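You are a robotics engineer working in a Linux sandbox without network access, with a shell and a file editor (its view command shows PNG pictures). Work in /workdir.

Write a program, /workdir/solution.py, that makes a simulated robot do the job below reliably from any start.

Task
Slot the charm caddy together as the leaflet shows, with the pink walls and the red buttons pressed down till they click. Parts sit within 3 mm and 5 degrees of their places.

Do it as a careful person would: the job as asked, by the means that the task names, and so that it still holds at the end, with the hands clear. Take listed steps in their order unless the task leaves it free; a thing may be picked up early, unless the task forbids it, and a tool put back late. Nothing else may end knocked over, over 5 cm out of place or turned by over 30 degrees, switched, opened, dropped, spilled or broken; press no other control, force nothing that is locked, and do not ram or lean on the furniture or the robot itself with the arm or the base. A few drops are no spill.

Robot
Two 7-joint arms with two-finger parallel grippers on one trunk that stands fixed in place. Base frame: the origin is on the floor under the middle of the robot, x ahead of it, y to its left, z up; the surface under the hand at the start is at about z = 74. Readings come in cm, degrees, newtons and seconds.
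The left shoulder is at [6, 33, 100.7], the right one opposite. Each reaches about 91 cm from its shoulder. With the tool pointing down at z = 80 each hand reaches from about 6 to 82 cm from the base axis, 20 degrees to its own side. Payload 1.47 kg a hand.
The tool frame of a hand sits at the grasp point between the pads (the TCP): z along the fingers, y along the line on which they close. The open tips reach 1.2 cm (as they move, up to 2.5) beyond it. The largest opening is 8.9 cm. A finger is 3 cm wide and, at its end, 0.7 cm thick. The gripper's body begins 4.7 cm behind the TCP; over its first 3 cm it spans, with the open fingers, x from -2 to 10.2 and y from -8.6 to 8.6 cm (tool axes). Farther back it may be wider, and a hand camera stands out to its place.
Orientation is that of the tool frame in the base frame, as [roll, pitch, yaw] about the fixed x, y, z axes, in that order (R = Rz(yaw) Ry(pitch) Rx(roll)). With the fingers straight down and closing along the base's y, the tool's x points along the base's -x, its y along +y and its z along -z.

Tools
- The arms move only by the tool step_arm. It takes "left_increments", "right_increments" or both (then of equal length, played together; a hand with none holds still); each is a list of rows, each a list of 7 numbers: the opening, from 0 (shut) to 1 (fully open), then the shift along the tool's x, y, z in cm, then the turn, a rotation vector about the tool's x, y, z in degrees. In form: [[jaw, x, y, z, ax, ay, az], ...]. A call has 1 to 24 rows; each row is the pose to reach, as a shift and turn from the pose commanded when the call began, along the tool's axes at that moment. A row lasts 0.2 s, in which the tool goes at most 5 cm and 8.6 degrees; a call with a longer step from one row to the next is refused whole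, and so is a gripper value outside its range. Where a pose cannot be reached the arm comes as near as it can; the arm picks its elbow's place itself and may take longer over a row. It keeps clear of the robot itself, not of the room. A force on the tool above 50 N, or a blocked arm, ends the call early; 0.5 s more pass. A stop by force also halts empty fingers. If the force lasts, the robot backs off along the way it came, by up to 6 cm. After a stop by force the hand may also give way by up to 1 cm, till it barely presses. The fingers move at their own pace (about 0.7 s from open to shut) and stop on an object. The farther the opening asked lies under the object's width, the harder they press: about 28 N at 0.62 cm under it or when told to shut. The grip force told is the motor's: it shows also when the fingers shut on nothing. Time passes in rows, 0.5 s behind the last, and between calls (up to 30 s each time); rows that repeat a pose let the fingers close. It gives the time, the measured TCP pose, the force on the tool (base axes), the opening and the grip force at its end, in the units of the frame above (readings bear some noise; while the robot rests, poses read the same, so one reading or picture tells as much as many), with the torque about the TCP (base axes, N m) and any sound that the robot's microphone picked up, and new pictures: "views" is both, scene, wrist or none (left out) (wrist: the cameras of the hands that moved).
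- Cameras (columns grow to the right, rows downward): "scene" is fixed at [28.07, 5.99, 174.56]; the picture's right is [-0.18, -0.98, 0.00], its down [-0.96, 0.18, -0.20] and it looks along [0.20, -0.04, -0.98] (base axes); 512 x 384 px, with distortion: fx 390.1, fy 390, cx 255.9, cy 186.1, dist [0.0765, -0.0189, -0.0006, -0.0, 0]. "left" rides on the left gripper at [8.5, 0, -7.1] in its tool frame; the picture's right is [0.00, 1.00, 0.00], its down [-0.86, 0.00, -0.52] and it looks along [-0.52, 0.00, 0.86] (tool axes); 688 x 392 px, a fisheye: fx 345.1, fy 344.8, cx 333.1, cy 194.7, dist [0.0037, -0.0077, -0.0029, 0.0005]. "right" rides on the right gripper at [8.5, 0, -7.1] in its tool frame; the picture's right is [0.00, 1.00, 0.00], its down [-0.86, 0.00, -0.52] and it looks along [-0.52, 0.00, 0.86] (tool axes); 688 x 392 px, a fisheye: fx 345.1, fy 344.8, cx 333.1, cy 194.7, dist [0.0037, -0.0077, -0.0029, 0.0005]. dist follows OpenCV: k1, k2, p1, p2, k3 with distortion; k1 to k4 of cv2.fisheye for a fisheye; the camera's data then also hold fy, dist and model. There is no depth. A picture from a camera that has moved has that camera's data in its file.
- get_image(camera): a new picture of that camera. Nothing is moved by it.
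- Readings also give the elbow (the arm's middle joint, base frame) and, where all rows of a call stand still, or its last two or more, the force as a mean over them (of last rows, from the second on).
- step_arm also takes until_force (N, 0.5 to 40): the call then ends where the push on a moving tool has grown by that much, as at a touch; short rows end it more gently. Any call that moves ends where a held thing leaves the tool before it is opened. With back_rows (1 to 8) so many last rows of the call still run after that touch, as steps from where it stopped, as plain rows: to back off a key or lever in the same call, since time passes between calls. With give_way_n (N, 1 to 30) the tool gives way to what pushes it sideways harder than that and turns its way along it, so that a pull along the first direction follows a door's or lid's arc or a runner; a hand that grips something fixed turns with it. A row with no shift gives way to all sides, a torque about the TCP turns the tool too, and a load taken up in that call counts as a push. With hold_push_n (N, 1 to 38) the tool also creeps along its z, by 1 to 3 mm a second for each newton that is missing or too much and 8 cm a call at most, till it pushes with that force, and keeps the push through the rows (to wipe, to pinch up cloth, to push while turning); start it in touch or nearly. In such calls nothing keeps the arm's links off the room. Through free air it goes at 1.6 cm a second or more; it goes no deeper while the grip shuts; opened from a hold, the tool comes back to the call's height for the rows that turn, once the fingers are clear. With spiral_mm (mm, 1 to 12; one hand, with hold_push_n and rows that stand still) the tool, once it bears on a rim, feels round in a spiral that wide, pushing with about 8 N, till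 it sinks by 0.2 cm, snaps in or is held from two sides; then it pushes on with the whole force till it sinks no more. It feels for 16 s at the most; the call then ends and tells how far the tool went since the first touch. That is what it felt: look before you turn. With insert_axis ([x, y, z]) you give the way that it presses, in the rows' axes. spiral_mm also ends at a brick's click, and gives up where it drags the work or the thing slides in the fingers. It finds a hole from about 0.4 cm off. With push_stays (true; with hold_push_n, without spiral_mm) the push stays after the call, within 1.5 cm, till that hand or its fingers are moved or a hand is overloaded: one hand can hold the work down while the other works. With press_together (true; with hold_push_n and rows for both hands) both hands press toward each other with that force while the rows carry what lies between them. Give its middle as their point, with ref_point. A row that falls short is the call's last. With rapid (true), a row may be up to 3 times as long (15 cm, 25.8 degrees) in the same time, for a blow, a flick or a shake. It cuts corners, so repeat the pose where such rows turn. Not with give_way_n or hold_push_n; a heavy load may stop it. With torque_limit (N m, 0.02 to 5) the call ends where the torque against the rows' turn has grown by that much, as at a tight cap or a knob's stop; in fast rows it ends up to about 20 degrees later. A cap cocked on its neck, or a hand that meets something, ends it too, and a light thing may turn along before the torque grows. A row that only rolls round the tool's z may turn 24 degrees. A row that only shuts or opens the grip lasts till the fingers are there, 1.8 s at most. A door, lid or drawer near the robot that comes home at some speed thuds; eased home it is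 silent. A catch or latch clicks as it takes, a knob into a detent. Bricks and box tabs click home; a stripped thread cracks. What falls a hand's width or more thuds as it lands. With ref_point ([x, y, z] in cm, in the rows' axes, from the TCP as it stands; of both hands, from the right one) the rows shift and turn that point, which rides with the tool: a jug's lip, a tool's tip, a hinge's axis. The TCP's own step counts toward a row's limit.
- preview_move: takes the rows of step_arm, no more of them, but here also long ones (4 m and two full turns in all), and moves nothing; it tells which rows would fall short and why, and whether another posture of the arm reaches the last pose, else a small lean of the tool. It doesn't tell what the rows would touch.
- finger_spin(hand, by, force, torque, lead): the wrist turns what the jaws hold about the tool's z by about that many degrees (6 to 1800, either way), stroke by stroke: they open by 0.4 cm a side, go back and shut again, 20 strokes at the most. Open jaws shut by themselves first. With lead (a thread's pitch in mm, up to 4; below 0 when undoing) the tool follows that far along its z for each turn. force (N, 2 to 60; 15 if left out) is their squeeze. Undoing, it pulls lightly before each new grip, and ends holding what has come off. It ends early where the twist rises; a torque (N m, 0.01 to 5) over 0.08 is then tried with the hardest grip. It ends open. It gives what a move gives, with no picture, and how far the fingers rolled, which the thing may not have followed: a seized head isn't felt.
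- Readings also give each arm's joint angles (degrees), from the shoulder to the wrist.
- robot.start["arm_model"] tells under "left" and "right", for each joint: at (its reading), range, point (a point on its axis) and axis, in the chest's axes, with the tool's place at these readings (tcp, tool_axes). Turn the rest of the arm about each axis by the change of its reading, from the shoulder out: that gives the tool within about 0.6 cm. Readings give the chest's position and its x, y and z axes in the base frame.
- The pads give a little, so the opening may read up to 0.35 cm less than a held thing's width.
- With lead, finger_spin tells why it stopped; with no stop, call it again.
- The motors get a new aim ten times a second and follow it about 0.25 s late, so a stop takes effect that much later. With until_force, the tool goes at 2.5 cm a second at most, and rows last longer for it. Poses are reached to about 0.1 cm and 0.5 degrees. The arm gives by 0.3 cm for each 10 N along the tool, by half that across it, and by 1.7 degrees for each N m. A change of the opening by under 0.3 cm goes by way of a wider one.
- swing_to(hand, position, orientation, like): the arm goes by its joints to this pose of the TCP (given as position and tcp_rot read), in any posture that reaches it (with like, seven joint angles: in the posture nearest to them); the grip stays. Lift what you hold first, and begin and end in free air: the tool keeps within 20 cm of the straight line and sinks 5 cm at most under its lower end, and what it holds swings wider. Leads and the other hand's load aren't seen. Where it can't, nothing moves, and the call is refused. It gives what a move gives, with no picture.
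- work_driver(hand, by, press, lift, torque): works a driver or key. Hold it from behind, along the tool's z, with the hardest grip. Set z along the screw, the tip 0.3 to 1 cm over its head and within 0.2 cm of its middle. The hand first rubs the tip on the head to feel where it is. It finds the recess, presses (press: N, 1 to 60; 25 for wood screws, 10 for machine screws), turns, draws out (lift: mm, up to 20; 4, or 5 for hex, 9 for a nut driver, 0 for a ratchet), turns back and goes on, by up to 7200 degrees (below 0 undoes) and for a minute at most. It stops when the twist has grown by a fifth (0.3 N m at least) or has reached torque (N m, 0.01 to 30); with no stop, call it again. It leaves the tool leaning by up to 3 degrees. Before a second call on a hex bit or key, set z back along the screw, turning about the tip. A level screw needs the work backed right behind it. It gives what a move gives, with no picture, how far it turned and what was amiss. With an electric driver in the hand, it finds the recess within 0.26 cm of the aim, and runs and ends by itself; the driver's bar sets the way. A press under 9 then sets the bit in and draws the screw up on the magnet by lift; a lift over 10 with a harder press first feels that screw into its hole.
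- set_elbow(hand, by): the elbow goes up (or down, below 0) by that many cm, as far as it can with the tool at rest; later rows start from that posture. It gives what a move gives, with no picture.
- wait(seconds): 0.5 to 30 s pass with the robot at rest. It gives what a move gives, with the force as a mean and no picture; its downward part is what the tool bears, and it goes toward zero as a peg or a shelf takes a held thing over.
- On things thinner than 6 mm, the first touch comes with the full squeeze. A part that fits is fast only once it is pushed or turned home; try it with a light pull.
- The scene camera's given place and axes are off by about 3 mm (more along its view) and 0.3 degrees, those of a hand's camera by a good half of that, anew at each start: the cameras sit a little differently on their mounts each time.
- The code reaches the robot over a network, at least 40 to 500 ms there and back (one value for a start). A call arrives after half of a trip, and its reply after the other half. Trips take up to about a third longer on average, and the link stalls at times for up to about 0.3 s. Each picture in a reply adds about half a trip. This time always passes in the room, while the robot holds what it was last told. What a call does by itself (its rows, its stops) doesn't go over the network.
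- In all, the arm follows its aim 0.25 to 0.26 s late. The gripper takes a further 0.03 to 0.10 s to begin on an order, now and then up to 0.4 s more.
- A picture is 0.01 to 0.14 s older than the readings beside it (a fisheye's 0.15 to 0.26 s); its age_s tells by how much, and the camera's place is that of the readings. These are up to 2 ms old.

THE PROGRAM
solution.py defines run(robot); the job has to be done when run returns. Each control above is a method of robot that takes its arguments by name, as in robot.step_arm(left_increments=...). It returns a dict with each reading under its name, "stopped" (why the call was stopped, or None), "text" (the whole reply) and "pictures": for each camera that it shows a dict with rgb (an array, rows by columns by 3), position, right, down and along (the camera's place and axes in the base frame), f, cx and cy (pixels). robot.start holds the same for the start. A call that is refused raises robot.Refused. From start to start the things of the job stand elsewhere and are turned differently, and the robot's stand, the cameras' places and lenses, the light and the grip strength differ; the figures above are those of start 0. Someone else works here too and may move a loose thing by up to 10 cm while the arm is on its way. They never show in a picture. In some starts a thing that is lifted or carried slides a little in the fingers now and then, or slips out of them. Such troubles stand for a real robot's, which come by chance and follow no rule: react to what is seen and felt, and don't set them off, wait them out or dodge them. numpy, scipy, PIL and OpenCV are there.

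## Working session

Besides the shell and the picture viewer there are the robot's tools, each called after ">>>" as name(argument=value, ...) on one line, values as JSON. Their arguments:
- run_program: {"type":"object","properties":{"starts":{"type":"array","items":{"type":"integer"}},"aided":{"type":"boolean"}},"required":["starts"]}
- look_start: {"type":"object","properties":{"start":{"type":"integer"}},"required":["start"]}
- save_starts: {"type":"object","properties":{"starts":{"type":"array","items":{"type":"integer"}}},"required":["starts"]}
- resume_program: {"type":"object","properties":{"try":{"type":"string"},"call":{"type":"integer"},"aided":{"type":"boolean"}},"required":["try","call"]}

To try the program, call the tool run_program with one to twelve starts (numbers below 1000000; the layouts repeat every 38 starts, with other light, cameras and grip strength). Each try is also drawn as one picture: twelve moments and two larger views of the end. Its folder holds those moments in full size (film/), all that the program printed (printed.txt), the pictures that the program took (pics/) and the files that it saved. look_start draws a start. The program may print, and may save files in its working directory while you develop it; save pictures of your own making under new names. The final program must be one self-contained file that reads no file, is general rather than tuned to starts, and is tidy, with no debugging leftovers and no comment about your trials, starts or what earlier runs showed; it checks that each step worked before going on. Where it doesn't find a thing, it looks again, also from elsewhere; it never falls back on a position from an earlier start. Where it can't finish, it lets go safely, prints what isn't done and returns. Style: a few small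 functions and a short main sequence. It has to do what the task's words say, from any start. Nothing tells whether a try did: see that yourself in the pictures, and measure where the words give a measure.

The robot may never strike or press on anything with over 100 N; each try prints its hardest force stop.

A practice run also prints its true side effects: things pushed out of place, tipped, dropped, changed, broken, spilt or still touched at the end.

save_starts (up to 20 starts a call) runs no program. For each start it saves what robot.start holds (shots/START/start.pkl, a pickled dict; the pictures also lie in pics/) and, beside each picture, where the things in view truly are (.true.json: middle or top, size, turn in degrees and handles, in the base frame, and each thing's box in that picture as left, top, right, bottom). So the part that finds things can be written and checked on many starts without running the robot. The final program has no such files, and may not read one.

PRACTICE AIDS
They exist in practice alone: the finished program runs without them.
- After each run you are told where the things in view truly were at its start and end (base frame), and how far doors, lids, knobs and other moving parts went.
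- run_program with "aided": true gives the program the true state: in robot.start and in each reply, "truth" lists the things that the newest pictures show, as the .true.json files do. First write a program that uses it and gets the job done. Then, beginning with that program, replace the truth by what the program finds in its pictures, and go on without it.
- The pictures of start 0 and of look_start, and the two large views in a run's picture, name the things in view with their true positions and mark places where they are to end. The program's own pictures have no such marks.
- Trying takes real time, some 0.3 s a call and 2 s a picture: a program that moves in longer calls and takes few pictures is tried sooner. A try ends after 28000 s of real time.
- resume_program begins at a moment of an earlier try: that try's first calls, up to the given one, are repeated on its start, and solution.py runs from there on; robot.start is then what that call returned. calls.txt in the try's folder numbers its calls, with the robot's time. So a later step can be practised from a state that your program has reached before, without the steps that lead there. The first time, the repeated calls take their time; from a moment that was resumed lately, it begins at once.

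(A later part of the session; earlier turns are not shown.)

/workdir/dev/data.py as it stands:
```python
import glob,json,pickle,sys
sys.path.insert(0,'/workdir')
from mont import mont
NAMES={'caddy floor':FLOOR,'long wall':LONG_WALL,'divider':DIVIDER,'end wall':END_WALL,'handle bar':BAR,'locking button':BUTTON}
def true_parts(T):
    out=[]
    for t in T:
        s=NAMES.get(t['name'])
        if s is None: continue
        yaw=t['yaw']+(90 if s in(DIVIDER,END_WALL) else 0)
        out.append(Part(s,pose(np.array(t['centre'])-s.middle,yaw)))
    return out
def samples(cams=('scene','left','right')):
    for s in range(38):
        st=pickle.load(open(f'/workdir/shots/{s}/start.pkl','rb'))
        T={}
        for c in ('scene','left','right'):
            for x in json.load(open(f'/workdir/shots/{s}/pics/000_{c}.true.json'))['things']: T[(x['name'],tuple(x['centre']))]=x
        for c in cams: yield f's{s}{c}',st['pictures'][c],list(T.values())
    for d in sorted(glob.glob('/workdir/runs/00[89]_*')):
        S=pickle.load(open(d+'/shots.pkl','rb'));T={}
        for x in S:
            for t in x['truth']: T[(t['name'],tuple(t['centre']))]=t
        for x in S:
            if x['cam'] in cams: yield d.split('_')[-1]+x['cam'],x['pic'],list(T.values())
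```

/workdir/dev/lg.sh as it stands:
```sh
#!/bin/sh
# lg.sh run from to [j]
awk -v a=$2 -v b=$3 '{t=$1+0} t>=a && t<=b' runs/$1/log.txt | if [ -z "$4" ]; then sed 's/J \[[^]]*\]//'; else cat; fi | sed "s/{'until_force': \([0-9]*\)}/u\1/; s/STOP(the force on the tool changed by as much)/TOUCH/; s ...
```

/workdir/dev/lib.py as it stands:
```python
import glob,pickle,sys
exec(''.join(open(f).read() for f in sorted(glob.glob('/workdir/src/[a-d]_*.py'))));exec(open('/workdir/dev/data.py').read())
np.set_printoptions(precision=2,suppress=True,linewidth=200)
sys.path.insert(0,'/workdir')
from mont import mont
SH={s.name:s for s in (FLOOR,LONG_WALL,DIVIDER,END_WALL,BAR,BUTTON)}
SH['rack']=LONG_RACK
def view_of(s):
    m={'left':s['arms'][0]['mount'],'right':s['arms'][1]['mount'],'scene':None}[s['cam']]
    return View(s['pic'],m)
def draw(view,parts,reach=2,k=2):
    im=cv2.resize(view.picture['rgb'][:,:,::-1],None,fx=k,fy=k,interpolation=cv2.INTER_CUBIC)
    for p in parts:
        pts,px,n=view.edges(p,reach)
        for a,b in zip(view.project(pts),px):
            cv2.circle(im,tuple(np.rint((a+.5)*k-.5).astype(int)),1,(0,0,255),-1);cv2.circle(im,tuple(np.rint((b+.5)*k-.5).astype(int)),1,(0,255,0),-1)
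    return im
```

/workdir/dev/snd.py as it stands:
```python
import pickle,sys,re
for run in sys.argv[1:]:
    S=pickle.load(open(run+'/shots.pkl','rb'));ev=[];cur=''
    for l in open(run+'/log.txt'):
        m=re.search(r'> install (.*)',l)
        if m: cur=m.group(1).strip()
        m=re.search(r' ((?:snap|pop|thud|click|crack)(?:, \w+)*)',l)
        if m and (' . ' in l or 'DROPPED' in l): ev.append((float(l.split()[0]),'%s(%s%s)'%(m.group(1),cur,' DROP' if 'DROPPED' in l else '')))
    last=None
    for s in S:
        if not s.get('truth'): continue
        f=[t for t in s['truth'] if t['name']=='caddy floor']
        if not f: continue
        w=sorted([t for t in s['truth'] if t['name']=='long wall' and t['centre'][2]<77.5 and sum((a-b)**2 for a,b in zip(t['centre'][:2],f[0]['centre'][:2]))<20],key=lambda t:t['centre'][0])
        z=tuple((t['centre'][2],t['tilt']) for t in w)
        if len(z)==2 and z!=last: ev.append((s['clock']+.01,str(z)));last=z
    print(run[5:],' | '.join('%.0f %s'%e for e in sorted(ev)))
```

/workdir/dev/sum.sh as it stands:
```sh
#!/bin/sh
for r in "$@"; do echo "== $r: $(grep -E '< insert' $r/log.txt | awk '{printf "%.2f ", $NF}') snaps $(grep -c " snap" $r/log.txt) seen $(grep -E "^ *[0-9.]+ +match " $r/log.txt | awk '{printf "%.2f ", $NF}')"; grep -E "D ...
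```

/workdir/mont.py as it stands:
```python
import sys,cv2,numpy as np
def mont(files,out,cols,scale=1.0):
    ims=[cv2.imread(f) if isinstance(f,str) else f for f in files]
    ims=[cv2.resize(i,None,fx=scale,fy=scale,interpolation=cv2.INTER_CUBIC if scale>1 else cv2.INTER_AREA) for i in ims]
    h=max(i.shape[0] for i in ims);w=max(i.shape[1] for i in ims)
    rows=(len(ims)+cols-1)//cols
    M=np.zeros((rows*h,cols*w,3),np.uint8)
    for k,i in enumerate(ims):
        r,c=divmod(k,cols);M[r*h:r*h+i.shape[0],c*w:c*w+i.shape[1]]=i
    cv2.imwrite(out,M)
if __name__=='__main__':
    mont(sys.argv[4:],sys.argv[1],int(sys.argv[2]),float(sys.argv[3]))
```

```bash
cd /workdir && dev/sum.sh runs/020_start* ; python3 dev/snd.py runs/020_start* | cut -c1-700
```

```text
== runs/020_start26: 0.00 0.00 -0.03 -0.00 0.04 0.12 0.00 0.00  snaps 4 seen 0.95 0.99 0.88 0.95 0.98 0.95 0.87 1.00 
== runs/020_start27: 0.00 0.00 -0.07 -0.03 0.02 0.11 0.00 0.00  snaps 4 seen 0.97 0.99 0.91 0.94 0.99 0.95 1.00 1.00 
 227.3 measure_grip SLID [ 0.22 -0.11 -0.08] [-0. 0.13 -0. ] held ERR[divider [ 0.09 -0.09 -0.05] -0.1 tilt0] 
 284.0 measure_grip SLID [-0.03 0.08 -2.03] [0. 1.09 0. ] held ERR[end wall [-0.01 0.07 -0.12] 0.1 tilt1] 
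 313.0 < take_aim FalseERR[end wall [-0.92 0.06 -0.05] -0.2 tilt0]
== runs/020_start28: 0.00 0.00 0.02 0.22 -0.09 0.15 0.00 0.00  snaps 4 seen 0.95 0.99 0.93 0.93 0.99 0.94 0.99 0.99 
 131.0 measure_grip SLID [-0.04 -0.13 0.08] [-0. 1.06 0. ] held ERR[long wall [-0.06 -0.15 0.1 ] 0.2 tilt1] 
 431.2 measure_grip SLID [-0.54 0.02 -0.59] [ 0. 2.7 -0. ] held ERR[end wall [-0.04 0. -0.22] -0.0 tilt3] 
== runs/020_start29: 0.00 0.00 -0.01 0.02 0.06 0.11 0.00 0.00  snaps 4 seen 0.99 0.65 0.97 0.95 0.94 0.91 0.95 0.94 
 338.3 measure_grip SLID [ 0.58 -0. 0.07] [ 0. -0.58 -0. ] held ERR[end wall [-0.04 -0.02 0.02] -0.4 tilt0] 
== runs/020_start30: 0.00 0.00 0.01 0.04 0.00 0.09 0.00 0.00  snaps 4 seen 0.97 0.99 0.97 0.95 0.99 0.91 0.87 0.96 
 49.7 sighting NONE [65.59 2.3 74. ] y-61.7 
 49.7 > refind left 
 194.1 measure_grip SLID [-0.24 -0.06 -0.14] [0. 0.58 0. ] held ERR[long wall [-0.13 -0.07 -0.19] -0.2 tilt1] 
== runs/020_start31: 0.00 0.00 0.01 0.00 0.00 0.13 0.00 0.00  snaps 4 seen 0.93 1.00 0.95 0.96 0.98 0.92 0.99 0.91 
 506.9 DROPPED [62.19 23.92 91.37] stopped in row 10 (left hand): the held thing left the tool; the commanded pose is now the measured one thud
 510.4 > locate handle bar 
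== runs/020_start32: 0.00 0.00 -0.02 0.11 0.01 0.15 0.00 0.00  snaps 4 seen 0.90 0.98 0.93 0.97 0.94 0.95 0.90 0.85 
 118.6 measure_grip SLID [ 0.02 -0.02 -0.15] [-0. -1.16 0. ] held ERR[long wall [ 0.04 0.02 -0.09] 0.2 tilt0] 
 122.5 measure_grip SLID [-0.3 0. 0.07] [-0. 0.94 0. ] held ERR[long wall [-0.2 -0.06 -0.13] 0.3 tilt1] 
 135.0 measure_grip SLID [ 0.32 0.01 -0.04] [-0. -0.93 -0. ] held ERR[long wall [ 0.02 0.03 -0.12] 0.3 tilt0] 
 155.1 measure_grip SLID [-0.26 0.01 -0. ] [ 0. 0.9 -0. ] held ERR[long wall [-0.21 0.03 -0.18] 0.3 tilt1] 
 167.4 measure_grip SLID [ 0.3 -0.04 0. ] [-0. -1.11 -0. ] held ERR[long wall [ 0.11 -0.06 -0.12] -0.1 tilt0] 
 171.3 measure_grip SLID [-0.18 0.02 0.08] [ 0. 1.31 -0. ] held ERR[long wall [-0.01 -0.02 -0.12] -0.1 tilt1] 
 183.6 measure_grip SLID [ 0.09 0.02 -0.13] [ 0. -1.36 0. ] held ERR[long wall [-0.04 0. -0.16] -0.2 tilt0] 
 187.6 measure_grip SLID [-0.24 -0.04 0.06] [-0. 1.45 -0. ] held ERR[long wall [-0.16 0.02 -0.14] 0.3 tilt1] 
 244.4 measure_grip SLID [ 0. 0.04 -0.79] [-0. 0.56 -0. ] held ERR[long wall [-0.06 0.04 -0.04] 0.2 tilt0] 
 247.8 measure_grip SLID [ 0.22 -0.02 -0.02] [-0. -1.92 0. ] held ERR[long wall [ 0.13 0.04 -0.05] 0.1 tilt0] 
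 304.9 measure_grip SLID [ 0.24 0.09 -0.47] [ 0. -2.11 -0. ] held ERR[divider [-0. 0.06 0.02] -0.2 tilt2] 
 363.5 measure_grip SLID [ 0.01 -0.14 -0.05] [-0. -1.11 -0. ] held ERR[end wall [-0.13 -0.13 -0.11] -0.4 tilt1] 
== runs/020_start33: 0.00 0.00 -0.08 -0.01 0.05 0.11 0.00 0.00  snaps 4 seen 0.97 0.99 0.93 0.94 0.98 0.95 0.85 1.00 
 242.4 measure_grip SLID [-0.55 -0.01 -2.03] [ 0. 5.19 -0. ] held ERR[divider [ 0.13 0.03 -0.02] 0.2 tilt5] 
 298.5 measure_grip SLID [ 0.39 0.02 -0.08] [-0. -0.4 -0. ] held ERR[end wall [ 0.03 -0.03 -0.1 ] 0.3 tilt0] 
 342.4 DROPPED [ 60.07 -29.72 96.11] stopped in row 8 (right hand): the held thing left the tool; the commanded pose is now the measured one None
 346.3 > locate end wall 
 414.6 measure_grip SLID [-0.03 -0.03 -0.01] [ 0. 3.52 -0. ] held ERR[end wall [-0.08 -0.01 -0.05] -0.5 tilt3] 
== runs/020_start34: 0.00 0.00 0.04 0.34 0.03 0.13 0.00 0.00  snaps 4 seen 0.94 0.99 0.98 0.90 0.99 0.91 0.85 0.86 
 135.3 measure_grip SLID [-0.09 -0.02 -0.74] [ 0. -0.34 -0. ] held ERR[long wall [-0.09 -0.07 -0.01] 0.2 tilt0] 
 138.9 measure_grip SLID [-0.14 -0.01 0.19] [-0. 1.64 -0. ] held ERR[long wall [-0.19 -0.09 0.1 ] 0.2 tilt0] 
 150.1 measure_grip SLID [ 0.1 -0.02 -0.24] [-0. -1.36 -0. ] held ERR[long wall [-0.22 -0.04 -0.08] -0.1 tilt2] 
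 153.6 measure_grip SLID [-0.09 -0.01 0.23] [0. 1.27 0. ] held ERR[long wall [-0.18 -0.06 0.14] -0.2 tilt0] 
 164.4 measure_grip SLID [ 0.05 -0.02 -0.19] [-0. -1.31 0. ] held ERR[long wall [-0.24 -0.07 -0.05] -0.1 tilt1] 
 168.1 measure_grip SLID [0.03 0.02 0.19] [-0. 1.27 -0. ] held ERR[long wall [-0.15 -0.09 0.12] -0.1 tilt0] 
 179.3 measure_grip SLID [ 0.01 0. -0.24] [ 0. -1.21 0. ] held ERR[long wall [-0.19 -0.06 -0.06] 0.2 tilt1] 
 182.9 measure_grip SLID [-0.1 0.01 0.22] [0. 1.5 0. ] held ERR[long wall [-0.18 -0.02 0.15] -0.3 tilt0] 
 193.7 measure_grip SLID [ 0.06 -0.01 -0.22] [ 0. -1.43 0. ] held ERR[long wall [-0.22 -0.11 -0.06] -0.3 tilt1] 
 197.2 measure_grip SLID [-0.03 -0.01 0.22] [-0. 1.22 0. ] held ERR[long wall [-0.14 -0.08 0.16] -0.3 tilt0] 
 304.7 measure_grip SLID [-0.14 0.1 0.29] [-0. -0.81 -0. ] held ERR[end wall [-0.13 0.08 0.26] 0.2 tilt0] 
 346.5 < press 0.05999999999998806
 387.3 measure_grip SLID [ 0.43 -0.14 -0.04] [ 0. -0.52 0. ] held ERR[end wall [-0.07 -0.11 0.01] -0.2 tilt1] 
== runs/020_start35: 0.00 0.00 0.00 0.01 0.04 0.28 0.00 0.00  snaps 4 seen 0.98 0.99 0.99 0.93 0.99 0.94 0.93 0.96 
 97.9 measure_grip SLID [-0.02 -0.03 -0.74] [0. 0.41 0. ] held ERR[long wall [-0.03 0.01 -0.04] -0.2 tilt0] 
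 339.4 measure_grip SLID [ 0.29 0.07 -0.05] [ 0. -0.34 -0. ] held ERR[end wall [ 0.04 0.08 -0.04] -0.5 tilt0] 
 457.5 < press 0.040000000000020464
 543.1 DROPPED [38.62 -7. 91.53] stopped in row 10 (right hand): the held thing left the tool; the commanded pose is now the measured one thud
 547.0 > locate button 
 617.2 > locate button 
 699.5 > locate button 
== runs/020_start36: 0.00 0.00 0.01 -0.02 0.01 0.10 0.00 0.00  snaps 4 seen 0.95 0.99 0.94 0.95 0.99 0.90 0.92 0.98 
 274.3 measure_grip SLID [-0.21 -0.13 -0.36] [-0. 1.7 -0. ] held ERR[divider [ 0.06 -0.11 -0.04] 0.4 tilt1] 
 552.5 grip False
 588.8 grip False
 619.1 grip False
== runs/020_start37: 0.00 0.00 0.02 0.01 -0.02 0.10 0.00 0.00  snaps 4 seen 0.97 0.99 0.90 0.93 0.99 0.95 0.89 0.88 
020_start26 142 snap(long wall) | 189 snap(long wall) | 193 ((77.1, 0), (77.1, 0)) | 450 snap(button) | 497 snap(button)
020_start27 130 snap(long wall) | 177 snap(long wall) | 180 ((77.1, 0), (77.1, 0)) | 462 snap(button) | 520 snap(button)
020_start28 227 snap(long wall) | 277 snap(long wall) | 280 ((77.1, 0), (77.1, 0)) | 546 snap(button) | 598 snap(button)
020_start29 139 snap(long wall) | 184 snap(long wall) | 187 ((77.1, 0), (77.1, 0)) | 454 snap(button) | 498 snap(button)
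020_start30 155 snap(long wall) | 207 snap(long wall) | 211 ((77.1, 0), (77.1, 0)) | 510 snap(button) | 565 snap(button)
020_start31 157 snap(long wall) | 237 snap(long wall) | 240 ((77.1, 0), (77.1, 0)) | 507 thud(handle bar DROP) | 629 snap(button) | 677 snap(button)
020_start32 196 snap(long wall) | 256 snap(long wall) | 259 ((77.1, 0), (77.1, 0)) | 512 snap(button) | 570 snap(button)
020_start33 141 snap(long wall) | 194 snap(long wall) | 198 ((77.1, 0), (77.1, 0)) | 534 snap(button) | 584 snap(button)
020_start34 98 snap(long wall) | 202 snap(long wall) | 206 ((77.1, 0), (77.1, 0)) | 496 snap(button) | 541 snap(button)
020_start35 109 snap(long wall) | 178 snap(long wall) | 182 ((77.1, 0), (77.1, 0)) | 511 snap(button) | 543 thud(button DROP) | 777 snap(button)
020_start36 160 snap(long wall) | 222 snap(long wall) | 226 ((77.1, 0), (77.1, 0)) | 521 snap(button) | 672 snap(button)
020_start37 117 snap(long wall) | 177 snap(long wall) | 180 ((77.1, 0), (77.1, 0)) | 470 snap(button) | 524 snap(button)
```

View /workdir/runs/020_start35/film.png

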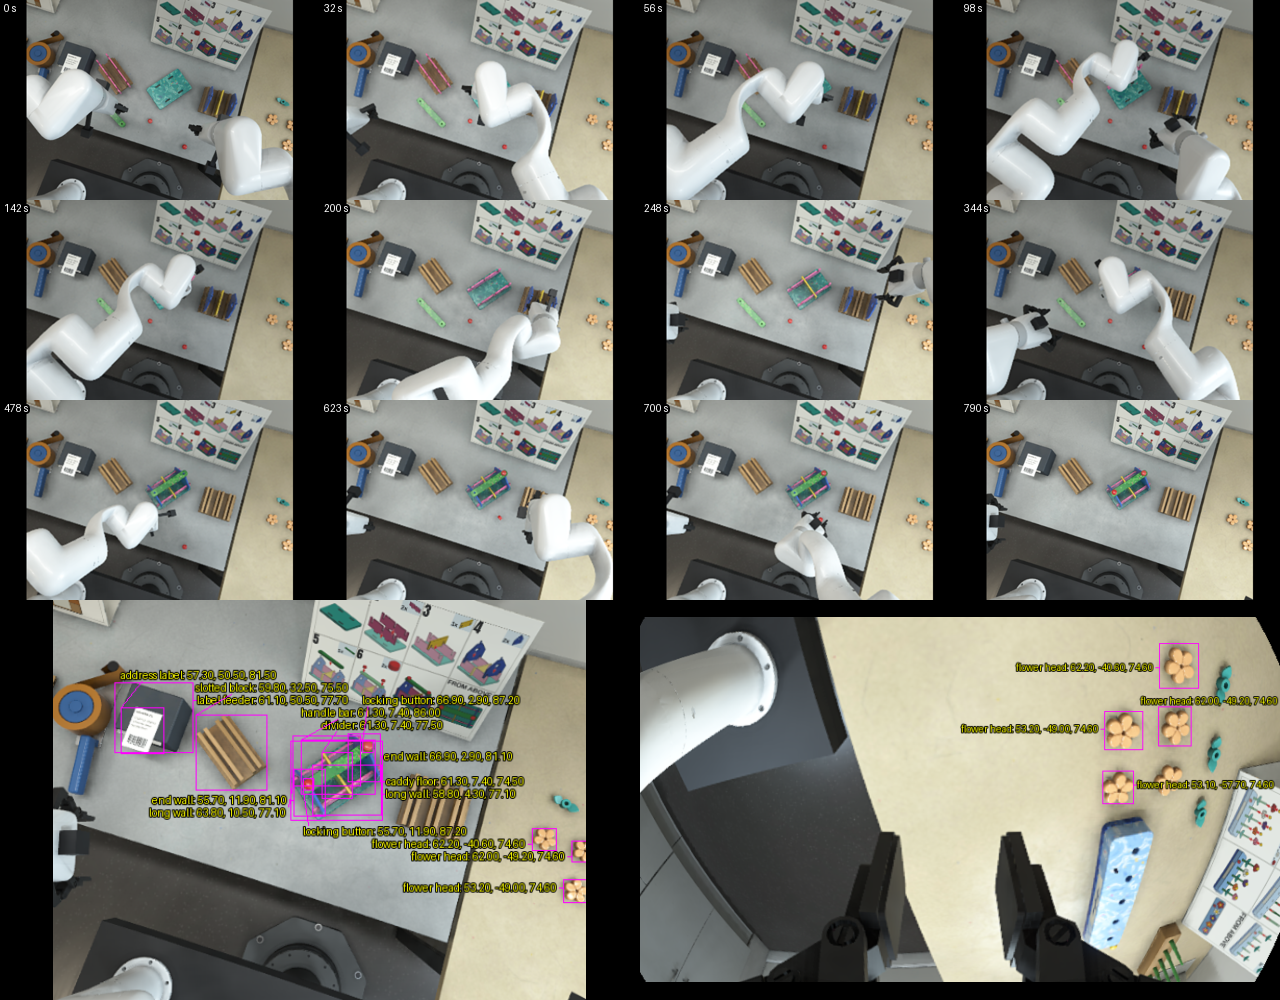

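```bash
cd /workdir && dev/lg.sh runs/020_start34 120 205 | cut -c1-220 | head -130
```

```text
awk: fatal: cannot open file `runs/runs/020_start34/log.txt' for reading: No such file or directory
```

```bash
cd /workdir && dev/lg.sh runs/020_start36 525 680 | cut -c1-220 | head -110; cat dev/lg.sh; cat dev/t_hover.py
```

```text
#!/bin/sh
# lg.sh run from to [j]
awk -v a=$2 -v b=$3 '{t=$1+0} t>=a && t<=b' runs/$1/log.txt | if [ -z "$4" ]; then sed 's/J \[[^]]*\]//'; else cat; fi | sed "s/{'until_force': \([0-9]*\)}/u\1/; s/STOP(the force on the tool changed by as much)/TOUCH/; s/  */ /g" | cut -c1-190
exec(open('/workdir/dev/lib.py').read())
import re
from multiprocessing import Pool
def one(run):
    S=pickle.load(open(run+'/shots.pkl','rb'));out=[]
    for i,s in enumerate(S[:-1]):
        h=[a for a in s['arms'] if a['held'] is not None]
        n=S[i+1]
        if not h or s['cam']=='scene' or s['arms'][s['cam']=='right']['held'] is not None or n['clock']-s['clock']>2 or n['cam']==s['cam']: continue
        t=[t for t in (s['truth']or[])+(n['truth']or[]) if t['name']=='caddy floor']
        if not t: continue
        t=t[0];h=h[0];side,own=view_of(s),view_of(n)
        ps=[Part(SH[n_],T,a) for n_,T,a in s['parts']];g=[ps[j] for j in s['placed']]
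        held=Part(ps[h['held']].shape,h['T']@h['grip']);loose=[p for j,p in enumerate(ps) if j not in s['placed'] and j!=h['held']]
        def err(g): return [norm(g[0].place[:2]-t['centre'][:2]),abs((yaw_of(g[0].T)-t['yaw']+90)%180-90)]
        row=err(g)
        for var in range(4):
            ig=[held]*(var>0)+coloured(loose)*(var>2)
            a,b=[v.ignoring(ig) for v in (side,own)]
            trials=[copies(g) for _ in range(2 if var>1 else 1)]
            ns=[fit(tr,[a],r) for tr,r in zip(trials,((14,7,3,2),(4,2)))]
            tr=trials[np.argmax(np.array(ns)*[1,1.1][:len(ns)])]
            fit(tr,[a,b],(4,2));row+=err(tr)
        out.append((run[5:],i,held.shape.name,row))
    return out
if __name__=='__main__':
    R=sum(Pool(8).map(one,sys.argv[1:]),[]);E=np.array([r[3] for r in R])
    print(len(R));print('mean',E.mean(0));print('p95',np.percentile(E,95,0));print('max',E.max(0))
    for r in R:
        if max(r[3][2::2])>0.3 or max(r[3][3::2])>1.6: print(r[:3],np.array(r[3]))awk: fatal: cannot open file `runs/runs/020_start36/log.txt' for reading: No such file or directory
```

```bash
cd /workdir && dev/lg.sh 020_start34 128 205 | head -110
```

```text
 131.0 . l 7 [58.88 9.54 85.34] y161 e0.15/0.1 F [0.1, -0.5, -0.1] g0.59 u4 held ERR[long wall [-0.01 -0.06 0.65] 0.2 tilt0]
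 131.0 lookout [42.91 -9.64 98. ] y50.0 facing 0.93 apart 24
 135.3 . r 18 [42.97 -9.62 98.1 ] y50 e0.12/0.2 F [-0.8, -0.5, -0.2] g8.88 held ERR[long wall [ 0.01 -0.06 0.73] 0.2 tilt0]
 135.3 pic 18 right held ERR[long wall [ 0.01 -0.06 0.73] 0.2 tilt0]
 135.3 sighting match 0.94 [60.31 13.16 74. ] y-19.8 ERR[floor [ 0.28 -0.15 0. ] -0.8 tilt0] ERR[long wall [ 0.34 -0.17 -0.05] -0.8 tilt0]
 135.3 pic 19 left held ERR[long wall [ 0.01 -0.06 0.73] 0.2 tilt0]
 135.3 measure_grip SLID [-0.09 -0.02 -0.74] [ 0. -0.34 -0. ] held ERR[long wall [-0.09 -0.07 -0.01] 0.2 tilt0] ERR[floor [ 0.15 -0.06 0. ] -0.0 tilt0]
 138.9 . l 4 [59.09 9.54 82.24] y161 e0.15/0.2 F [0.3, -0.4, -1.1] g0.59 u4 held ERR[long wall [-0.16 0.01 -0.09] 0.2 tilt0]
 138.9 lookout [42.85 -9.64 98. ] y50.0 facing 0.93 apart 24
 138.9 pic 20 right held ERR[long wall [-0.13 -0.08 -0.09] 0.2 tilt0]
 138.9 sighting match 0.91 [60.3 13.28 74. ] y-18.4 ERR[floor [ 0.23 -0.05 0. ] 0.6 tilt0] ERR[long wall [ 0.19 -0.06 -0.05] 0.6 tilt0]
 138.9 pic 21 left held ERR[long wall [-0.13 -0.08 -0.09] 0.2 tilt0]
 138.9 measure_grip SLID [-0.14 -0.01 0.19] [-0. 1.64 -0. ] held ERR[long wall [-0.19 -0.09 0.1 ] 0.2 tilt0] ERR[floor [ 0.04 -0.05 0. ] -0.1 tilt0]
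 141.1 . l 3 [58.79 9.56 81.44] y161 e0.15/0.4 F [-0.1, 0.6, -0.6] g0.59 u4 held ERR[long wall [-0.26 -0.01 0.2 ] -0.2 tilt1]
 143.3 . l 20 [59. 9.63 80.9 ] y161 e1.51/0.4 F [-0.3, 0.0, 1.0] g0.59 u4 TOUCH held ERR[long wall [-0.24 -0.04 0.16] -0.1 tilt1]
 143.3 lower 1.01
 145.1 . l 6 [58.93 9.73 82.42] y161 e0.12/0.1 F [0.0, -0.4, -0.4] g0.59 held ERR[long wall [-0.21 -0.03 0.18] -0.1 tilt1]
 147.1 wait [0.07, 0.0, -0.45] [0.08, 0.05, 0.11]
 148.9 . l 6 [58.96 9.68 85.3 ] y161 e0.05/0.0 F [-0.1, 0.1, -0.3] g0.59 held ERR[long wall [-0.16 -0.06 0.16] -0.1 tilt1]
 150.1 . l 3 [58.96 9.54 85.79] y161 e0.03/0.4 F [0.2, -0.5, -0.9] g0.59 u4 held ERR[long wall [-0.24 -0.02 0.15] -0.1 tilt2]
 150.1 lookout [42.74 -9.6 98. ] y50.0 facing 0.93 apart 24
 150.1 pic 22 right held ERR[long wall [-0.24 -0.02 0.15] -0.1 tilt2]
 150.1 sighting match 0.96 [60.34 13.24 74. ] y-19.0 ERR[floor [ 0.28 -0.08 0. ] 0.0 tilt0] ERR[long wall [ 0.28 -0.09 -0.05] 0.0 tilt0]
 150.1 pic 23 left held ERR[long wall [-0.24 -0.02 0.15] -0.1 tilt2]
 150.1 measure_grip SLID [ 0.1 -0.02 -0.24] [-0. -1.36 -0. ] held ERR[long wall [-0.22 -0.04 -0.08] -0.1 tilt2] ERR[floor [ 0.04 -0.06 0. ] 0.0 tilt0]
 153.6 . l 4 [58.91 9.6 82.49] y161 e0.12/0.4 F [0.3, 0.2, -0.4] g0.59 u4 held ERR[long wall [-0.16 -0.06 -0.08] -0.2 tilt0]
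 153.6 lookout [42.75 -9.6 98. ] y50.0 facing 0.93 apart 24
 153.6 pic 24 right held ERR[long wall [-0.16 -0.06 -0.08] -0.2 tilt0]
 153.6 sighting match 0.93 [60.33 13.26 74. ] y-18.4 ERR[floor [ 0.26 -0.06 0. ] 0.6 tilt0] ERR[long wall [ 0.23 -0.08 -0.05] 0.6 tilt0]
 153.6 pic 25 left held ERR[long wall [-0.16 -0.06 -0.08] -0.2 tilt0]
 153.6 measure_grip SLID [-0.09 -0.01 0.23] [0. 1.27 0. ] held ERR[long wall [-0.18 -0.06 0.14] -0.2 tilt0] ERR[floor [ 0.08 -0.07 0. ] 0.1 tilt0]
 155.8 . l 3 [58.99 9.53 81.35] y161 e0.05/0.4 F [0.1, 0.1, -0.9] g0.59 u4 held ERR[long wall [-0.22 -0.05 0.1 ] 0.4 tilt1]
 157.5 . l 19 [59.02 9.42 81. ] y161 e1.61/0.4 F [0.4, 0.7, -0.7] g0.59 u4 TOUCH held ERR[long wall [-0.19 -0.04 0.15] 0.3 tilt1]
 157.5 lower 1.10
 159.3 . l 6 [59.01 9.5 82.53] y161 e0.09/0.1 F [0.7, -0.1, -0.2] g0.59 held ERR[long wall [-0.19 -0.07 0.18] 0.4 tilt1]
 161.4 wait [-0.11, 0.07, -0.62] [0.13, 0.07, -0.17]
 163.2 . l 6 [59.06 9.46 85.22] y161 e0.11/0.1 F [0.0, 0.7, -1.5] g0.59 held ERR[long wall [-0.26 -0.03 0.17] 0.3 tilt1]
 164.4 . l 3 [59.01 9.54 85.78] y161 e0.04/0.3 F [-0.9, 0.1, -0.1] g0.59 u4 held ERR[long wall [-0.22 -0.05 0.13] -0.1 tilt1]
 164.4 lookout [42.78 -9.63 98. ] y50.0 facing 0.93 apart 24
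 164.4 pic 26 right held ERR[long wall [-0.22 -0.05 0.13] -0.1 tilt1]
 164.4 sighting match 0.97 [60.34 13.21 74. ] y-19.0 ERR[floor [ 0.29 -0.1 0. ] 0.0 tilt0] ERR[long wall [ 0.29 -0.11 -0.05] 0.0 tilt0]
 164.4 pic 27 left held ERR[long wall [-0.22 -0.05 0.13] -0.1 tilt1]
 164.4 measure_grip SLID [ 0.05 -0.02 -0.19] [-0. -1.31 0. ] held ERR[long wall [-0.24 -0.07 -0.05] -0.1 tilt1] ERR[floor [ 0.02 -0.06 0. ] 0.0 tilt0]
 168.1 . l 4 [58.95 9.56 82.37] y161 e0.07/0.3 F [0.6, 0.2, -0.8] g0.59 u4 held ERR[long wall [-0.25 -0.11 -0.06] -0.1 tilt0]
 168.1 lookout [42.73 -9.6 98. ] y50.0 facing 0.93 apart 24
 168.1 pic 28 right held ERR[long wall [-0.25 -0.11 -0.06] -0.1 tilt0]
 168.1 sighting match 0.92 [60.32 13.26 74. ] y-18.5 ERR[floor [ 0.25 -0.06 0. ] 0.5 tilt0] ERR[long wall [ 0.22 -0.08 -0.05] 0.5 tilt0]
 168.1 pic 29 left held ERR[long wall [-0.25 -0.11 -0.06] -0.1 tilt0]
 168.1 measure_grip SLID [0.03 0.02 0.19] [-0. 1.27 -0. ] held ERR[long wall [-0.15 -0.09 0.12] -0.1 tilt0] ERR[floor [ 0.13 -0.06 0. ] 0.2 tilt0]
 170.1 . l 3 [58.96 9.51 81.47] y161 e0.08/0.2 F [0.4, -0.8, 0.2] g0.59 u4 held ERR[long wall [-0.08 -0.06 0.12] 0.2 tilt1]
 172.6 . l 20 [58.94 9.59 80.73] y161 e1.33/0.2 F [0.1, 1.3, 0.1] g0.59 u4 TOUCH held ERR[long wall [-0.1 -0.09 0.08] 0.3 tilt1]
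 172.6 lower 0.83
 174.4 . l 6 [58.99 9.48 82.28] y161 e0.13/0.1 F [-0.1, 0.4, -1.0] g0.59 held ERR[long wall [-0.14 -0.11 0.13] 0.2 tilt1]
 176.4 wait [0.05, 0.04, -0.6] [0.01, -0.13, 0.15]
 178.2 . l 6 [59.01 9.52 85.45] y161 e0.12/0.0 F [-1.2, -0.1, -0.4] g0.59 held ERR[long wall [-0.13 -0.07 0.1 ] 0.2 tilt1]
 179.3 . l 3 [58.89 9.6 85.83] y161 e0.10/0.3 F [0.6, 0.4, -1.0] g0.59 u4 held ERR[long wall [-0.14 -0.07 0.18] 0.2 tilt1]
 179.3 lookout [42.84 -9.63 98. ] y50.0 facing 0.93 apart 24
 179.3 pic 30 right held ERR[long wall [-0.14 -0.07 0.18] 0.2 tilt1]
 179.3 sighting match 0.97 [60.44 13.2 74. ] y-18.4 ERR[floor [ 0.29 -0.11 0. ] -0.4 tilt0] ERR[long wall [ 0.25 -0.13 -0.05] -0.4 tilt0]
 179.3 pic 31 left held ERR[long wall [-0.14 -0.07 0.18] 0.2 tilt1]
 179.3 measure_grip SLID [ 0.01 0. -0.24] [ 0. -1.21 0. ] held ERR[long wall [-0.19 -0.06 -0.06] 0.2 tilt1] ERR[floor [ 0.05 -0.09 0. ] -0.3 tilt0]
 182.9 . l 4 [59.19 9.41 82.32] y162 e0.16/0.2 F [0.3, 0.1, 0.0] g0.59 u4 held ERR[long wall [-0.16 -0.03 -0.07] -0.3 tilt0]
 182.9 lookout [42.89 -9.64 98. ] y50.0 facing 0.93 apart 24
 182.9 pic 32 right held ERR[long wall [-0.16 -0.03 -0.07] -0.3 tilt0]
 182.9 sighting match 0.91 [60.43 13.24 74. ] y-18.0 ERR[floor [ 0.27 -0.08 0. ] 0.0 tilt0] ERR[long wall [ 0.2 -0.1 -0.05] 0.0 tilt0]
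 182.9 pic 33 left held ERR[long wall [-0.16 -0.03 -0.07] -0.3 tilt0]
 182.9 measure_grip SLID [-0.1 0.01 0.22] [0. 1.5 0. ] held ERR[long wall [-0.18 -0.02 0.15] -0.3 tilt0] ERR[floor [ 0.05 -0.09 0. ] -0.4 tilt0]
 185.0 . l 3 [59.25 9.43 81.45] y162 e0.06/0.3 F [0.9, 0.1, -0.5] g0.59 u4 held ERR[long wall [-0.17 -0.04 0.08] -0.3 tilt1]
 186.9 . l 19 [59.3 9.4 80.99] y162 e1.57/0.3 F [-0.4, 0.1, 0.9] g0.59 u4 TOUCH held ERR[long wall [-0.2 -0.08 0.12] -0.3 tilt1]
 186.9 lower 1.07
 188.7 . l 6 [59.2 9.43 82.55] y162 e0.12/0.0 F [-0.5, 0.4, -0.9] g0.59 held ERR[long wall [-0.21 -0.05 0.08] -0.3 tilt1]
 190.7 wait [0.02, -0.12, -0.57] [0.05, 0.16, 0.09]
 192.5 . l 6 [59.18 9.47 85.35] y162 e0.05/0.0 F [0.1, 0.0, -0.7] g0.59 held ERR[long wall [-0.15 0.01 0.08] -0.3 tilt1]
 193.7 . l 3 [59.18 9.46 85.83] y162 e0.13/0.2 F [-0.4, 0.7, -0.7] g0.59 u4 held ERR[long wall [-0.2 -0.1 0.16] -0.3 tilt1]
 193.7 lookout [42.89 -9.65 98. ] y50.0 facing 0.93 apart 24
 193.7 pic 34 right held ERR[long wall [-0.2 -0.1 0.16] -0.3 tilt1]
 193.7 sighting match 0.96 [60.44 13.22 74. ] y-18.0 ERR[floor [ 0.28 -0.09 0. ] 0.0 tilt0] ERR[long wall [ 0.22 -0.11 -0.05] 0.0 tilt0]
 193.7 pic 35 left held ERR[long wall [-0.2 -0.1 0.16] -0.3 tilt1]
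 193.7 measure_grip SLID [ 0.06 -0.01 -0.22] [ 0. -1.43 0. ] held ERR[long wall [-0.22 -0.11 -0.06] -0.3 tilt1] ERR[floor [ 0.02 -0.1 0. ] -0.4 tilt0]
 197.2 . l 4 [59.11 9.47 82.63] y162 e0.19/0.2 F [-0.5, -0.1, -0.1] g0.59 u4 held ERR[long wall [-0.16 -0.07 -0.06] -0.3 tilt0]
 197.2 lookout [42.86 -9.65 98. ] y50.0 facing 0.93 apart 24
 197.2 pic 36 right held ERR[long wall [-0.16 -0.07 -0.06] -0.3 tilt0]
 197.2 sighting match 0.94 [60.42 13.21 74. ] y-17.9 ERR[floor [ 0.26 -0.11 0. ] 0.1 tilt0] ERR[long wall [ 0.19 -0.13 -0.05] 0.1 tilt0]
 197.2 pic 37 left held ERR[long wall [-0.16 -0.07 -0.06] -0.3 tilt0]
 197.2 measure_grip SLID [-0.03 -0.01 0.22] [-0. 1.22 0. ] held ERR[long wall [-0.14 -0.08 0.16] -0.3 tilt0] ERR[floor [ 0.12 -0.1 0. ] -0.3 tilt0]
 199.4 . l 3 [58.88 9.67 81.39] y162 e0.12/0.2 F [0.7, -0.5, -0.4] g0.59 u4 held ERR[long wall [-0.23 -0.02 0.12] -0.4 tilt1]
 202.5 . l 19 [58.84 9.55 80.09] y162 e0.67/0.3 F [0.8, 0.4, -0.2] g0.59 u4 TOUCH snap held ERR[long wall [-0.18 -0.02 0.12] 0.5 tilt0]
 202.5 lower 0.17
 202.5 < insert 0.0
 203.7 . l 2 [58.84 9.56 80.19] y162 e0.10/0.0 F [0.4, 0.3, 0.4] g2.38 
```

```bash
cd /workdir && dev/lg.sh 020_start36 528 660 | head -90
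```

```text
 530.4 . r 17 [ 32.06 -42.14 102.93] y30 e0.17/0.2 F [0.1, 0.1, 0.6] g3.87 
 531.9 set_elbow right [-171.5, 43.8, 160.1, 140.8, -13.9, 81.4, 145.8] None
 534.5 . l 9 [52.51 -0.06 91.12] y-60 e0.04/0.1 F [-0.2, -0.4, 0.5] g3.90 
 534.5 pic 64 left 
 534.5 sighting match 1.00 [56.96 2.7 74. ] y-0.0 ERR[button [-0.04 -0. -0.17] 0.0 tilt0]
 537.3 . l 6 [57.06 2.63 91.28] y-60 e0.08/0.2 F [-0.3, 0.6, -0.2] g3.90 
 542.7 . l 7 [56.99 2.54 80.86] y-60 e0.07/0.3 F [1.1, -0.4, -0.1] g3.90 u4 
 542.7 pic 65 left 
 542.7 sighting match 1.00 [56.99 2.75 74. ] y-0.0 ERR[button [-0.01 0.05 -0.17] 0.0 tilt0]
 544.9 . l 3 [57.16 2.58 80.31] y-60 e0.10/0.3 F [-0.2, -1.3, -0.8] g3.90 u4 
 544.9 < take_aim TrueERR[button [-0.02 0.03 -0.17] 0.0 tilt0]
 547.3 . l 7 [57. 2.57 77.8 ] y-60 e0.07/0.3 F [0.9, -0.6, 0.3] g3.90 u4 
 549.0 . l 6 [57.05 2.53 77.46] y-60 e0.64/0.2 F [0.5, -0.1, 0.2] g3.90 u3 TOUCH 
 550.5 . l 3 [57.11 2.63 77.6 ] y-60 e0.13/0.7 F [1.0, 0.5, 0.3] g3.90 
 552.5 . l 6 [56.99 2.59 80.67] y-60 e0.13/0.1 F [-0.3, -0.5, -0.5] g3.90 
 552.5 grip False
 552.5 choose button right cost 1.3 lean -10 open 3.9 at [57.01 2.57 76.82] y-80.0 in part [ 0.03 -0.16 2.82] goal [58.92 -3.14 89.22] y-85.1
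 552.5 > take_aim right button 
 555.6 . l 10 [57.01 2.64 91.37] y-60 e0.07/0.0 F [1.0, -0.2, 0.0] g3.90 
 560.4 . l 20 [ 32.05 42.17 102.82] y-16 e0.25/0.4 F [0.8, 0.6, 0.2] g3.90 
 566.2 . r 24 [ 46.19 -11.14 94.58] y-153 e0.06/0.2 F [-1.0, -0.2, 0.0] g3.87 
 569.5 . r 12 [52.1 1.69 91.08] y-80 e0.03/0.4 F [-0.2, 0.5, 0.6] g3.87 
 571.4 set_elbow right [21.6, 24.2, 18.2, 95.6, -8.5, 61.5, -57.7] None
 571.4 pic 66 right 
 571.4 sighting match 1.00 [57.05 2.62 74. ] y-0.0 ERR[button [ 0.05 -0.08 -0.17] 0.0 tilt0]
 573.9 . r 5 [57.07 2.46 91.31] y-80 e0.02/0.4 F [-0.4, 0.6, 0.1] g3.87 
 579.3 . r 7 [57.03 2.41 80.8 ] y-80 e0.08/0.5 F [-0.6, -0.2, 0.1] g3.87 u4 
 579.3 pic 67 right 
 579.3 sighting match 0.99 [57.08 2.65 74. ] y-0.0 ERR[button [ 0.08 -0.05 -0.17] 0.0 tilt0]
 581.5 . r 3 [57.11 2.49 80.31] y-80 e0.02/0.2 F [0.6, -0.3, 0.1] g3.87 u4 
 581.5 < take_aim TrueERR[button [ 0.07 -0.07 -0.17] 0.0 tilt0]
 583.7 . r 7 [57.11 2.5 77.81] y-80 e0.03/0.2 F [-0.1, 0.0, 0.3] g3.87 u4 
 585.3 . r 6 [57.09 2.49 77.48] y-80 e0.66/0.3 F [1.6, -0.2, 0.1] g3.87 u3 TOUCH 
 586.7 . r 3 [57.08 2.47 77.73] y-80 e0.06/0.1 F [-0.6, -0.1, 0.5] g3.87 
 588.8 . r 6 [57.07 2.48 80.68] y-80 e0.05/0.0 F [-0.8, 0.6, 0.2] g3.87 
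 588.8 grip False
 588.8 choose button left cost 1.5 lean -10 open 3.9 at [57.04 2.48 76.82] y-100.0 in part [-0.03 -0.16 2.82] goal [58.86 -3.13 89.22] y-105.1
 588.8 > take_aim left button 
 591.9 . r 10 [57.09 2.52 91.33] y-80 e0.05/0.1 F [0.6, -0.1, -0.3] g3.87 
 597.0 . r 21 [ 31.71 -41.87 103.02] y-137 e0.32/0.3 F [0.3, 0.0, 0.1] g3.87 
 601.5 . l 18 [52.12 3.45 91.05] y-100 e0.12/0.2 F [-0.6, -0.3, -1.2] g3.90 
 601.5 pic 68 left 
 601.5 sighting match 1.00 [56.95 2.73 74. ] y-0.0 ERR[button [-0.05 0.03 -0.17] 0.0 tilt0]
 604.0 . l 5 [56.95 2.57 91.39] y-100 e0.07/0.3 F [-0.1, 0.2, 0.0] g3.90 
 609.5 . l 7 [56.84 2.44 80.79] y-100 e0.16/0.4 F [0.5, 0.2, -0.2] g3.90 u4 
 609.5 pic 69 left 
 609.5 sighting match 0.96 [56.95 2.75 74. ] y-0.0 ERR[button [-0.05 0.05 -0.17] 0.0 tilt0]
 611.6 . l 3 [56.88 2.56 80.39] y-100 e0.08/0.2 F [0.0, -1.1, 0.2] g3.90 u4 
 611.6 < take_aim TrueERR[button [-0.05 0.04 -0.17] 0.0 tilt0]
 613.9 . l 7 [56.93 2.61 77.8 ] y-100 e0.04/0.4 F [-0.3, 0.1, -0.5] g3.90 u4 
 615.5 . l 6 [56.98 2.56 77.51] y-100 e0.69/0.1 F [0.3, 0.1, 0.4] g3.90 u3 TOUCH 
 616.9 . l 3 [56.97 2.55 77.7 ] y-100 e0.01/0.2 F [0.1, -0.8, -0.2] g3.90 
 619.1 . l 6 [57.02 2.58 80.73] y-100 e0.06/0.1 F [-0.4, 1.0, 0.8] g3.90 
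 619.1 grip False
 619.1 choose button right cost 1.6 lean -10 open 3.9 at [57.07 2.63 76.82] y-40.0 in part [ 0.12 -0.1 2.82] goal [59.02 -3.09 89.22] y-45.1
 619.1 > take_aim right button 
 622.2 . l 10 [57.02 2.64 91.34] y-100 e0.06/0.1 F [-0.9, -1.2, 0.7] g3.90 
 627.1 . l 20 [ 31.96 42.09 102.73] y-54 e0.29/0.4 F [-0.2, 1.0, -0.4] g3.90 
 631.6 . r 18 [53.86 -1.18 91.2 ] y-40 e0.10/0.2 F [0.2, 0.0, 0.4] g3.87 
 631.6 pic 70 right 
 631.6 sighting match 0.99 [57.03 2.63 74. ] y-0.0 ERR[button [ 0.03 -0.07 -0.17] 0.0 tilt0]
 634.1 . r 5 [57.16 2.52 91.25] y-40 e0.07/0.4 F [0.4, 0.7, 0.2] g3.87 
 639.6 . r 7 [57.15 2.58 80.83] y-40 e0.05/0.1 F [-0.1, 0.1, 0.5] g3.87 u4 
 639.6 pic 71 right 
 639.6 sighting match 1.00 [57.09 2.68 74. ] y-0.0 ERR[button [ 0.09 -0.02 -0.17] 0.0 tilt0]
 641.8 . r 3 [57.16 2.61 80.37] y-40 e0.08/0.1 F [0.1, 1.0, 0.0] g3.87 u4 
 641.8 < take_aim TrueERR[button [ 0.07 -0.04 -0.17] 0.0 tilt0]
 644.1 . r 7 [57.19 2.54 77.69] y-40 e0.13/0.1 F [-0.1, -0.5, 0.4] g3.87 u4 
 646.3 . r 6 [57.22 2.46 76.85] y-40 e0.10/0.1 F [-0.5, -0.1, -0.2] g3.87 u3 
 647.7 . r 2 [57.22 2.47 76.86] y-40 e0.01/0.0 F [-0.3, 0.1, 0.3] g2.10 
 649.9 . r 6 [57.22 2.47 79.92] y-40 e0.06/0.0 F [-0.4, -0.5, -0.6] g2.10 held ERR[button [ 0.04 -0.08 -0.21] 0.0 tilt1]
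 649.9 grip True
 649.9 > insert right 
 652.7 . r 10 [57.19 2.43 91.39] y-40 e0.09/0.0 F [-0.3, -0.4, 0.1] g2.10 held ERR[button [ 0.01 -0.02 -0.24] 0.0 tilt1]
 654.6 . r 5 [59.22 -3.14 95.07] y-45 e0.15/0.5 F [0.2, -0.8, 0.7] g2.10 held ERR[button [ 0.15 -0.06 -0.16] 0.0 tilt1]
 656.0 . r 3 [59.04 -3.16 95.06] y-45 e0.03/0.2 F [-0.5, -0.8, -0.2] g2.10 u4 held ERR[button [ 0.09 -0.09 -0.18] 0.0 tilt1]
 656.0 lookout [63.24 21.64 98. ] y-100.0 facing 1.00 apart 23
```

```bash
cd /workdir && cat dev/lib.py dev/sh.py; python3 dev/sh.py runs/020_start34 2 1.4 20,21,22,23
```

```text
import glob,pickle,sys
exec(''.join(open(f).read() for f in sorted(glob.glob('/workdir/src/[a-d]_*.py'))));exec(open('/workdir/dev/data.py').read())
np.set_printoptions(precision=2,suppress=True,linewidth=200)
sys.path.insert(0,'/workdir')
from mont import mont
SH={s.name:s for s in (FLOOR,LONG_WALL,DIVIDER,END_WALL,BAR,BUTTON)}
SH['rack']=LONG_RACK
def view_of(s):
    m={'left':s['arms'][0]['mount'],'right':s['arms'][1]['mount'],'scene':None}[s['cam']]
    return View(s['pic'],m)
def draw(view,parts,reach=2,k=2):
    im=cv2.resize(view.picture['rgb'][:,:,::-1],None,fx=k,fy=k,interpolation=cv2.INTER_CUBIC)
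    for p in parts:
        pts,px,n=view.edges(p,reach)
        for a,b in zip(view.project(pts),px):
            cv2.circle(im,tuple(np.rint((a+.5)*k-.5).astype(int)),1,(0,0,255),-1);cv2.circle(im,tuple(np.rint((b+.5)*k-.5).astype(int)),1,(0,255,0),-1)
    return im
import sys,pickle,cv2,numpy as np
sys.path.insert(0,'/workdir')
from mont import mont
S=pickle.load(open(sys.argv[1]+'/shots.pkl','rb'))
idx=[int(i) for i in sys.argv[4].split(',')]
ims=[S[i]['pic']['rgb'][:,:,::-1].copy() for i in idx]
if len(sys.argv)>5: ims=[cv2.rotate(i,cv2.ROTATE_180) for i in ims]
mont(ims,'/workdir/v/a.png',int(sys.argv[2]),float(sys.argv[3]))
```

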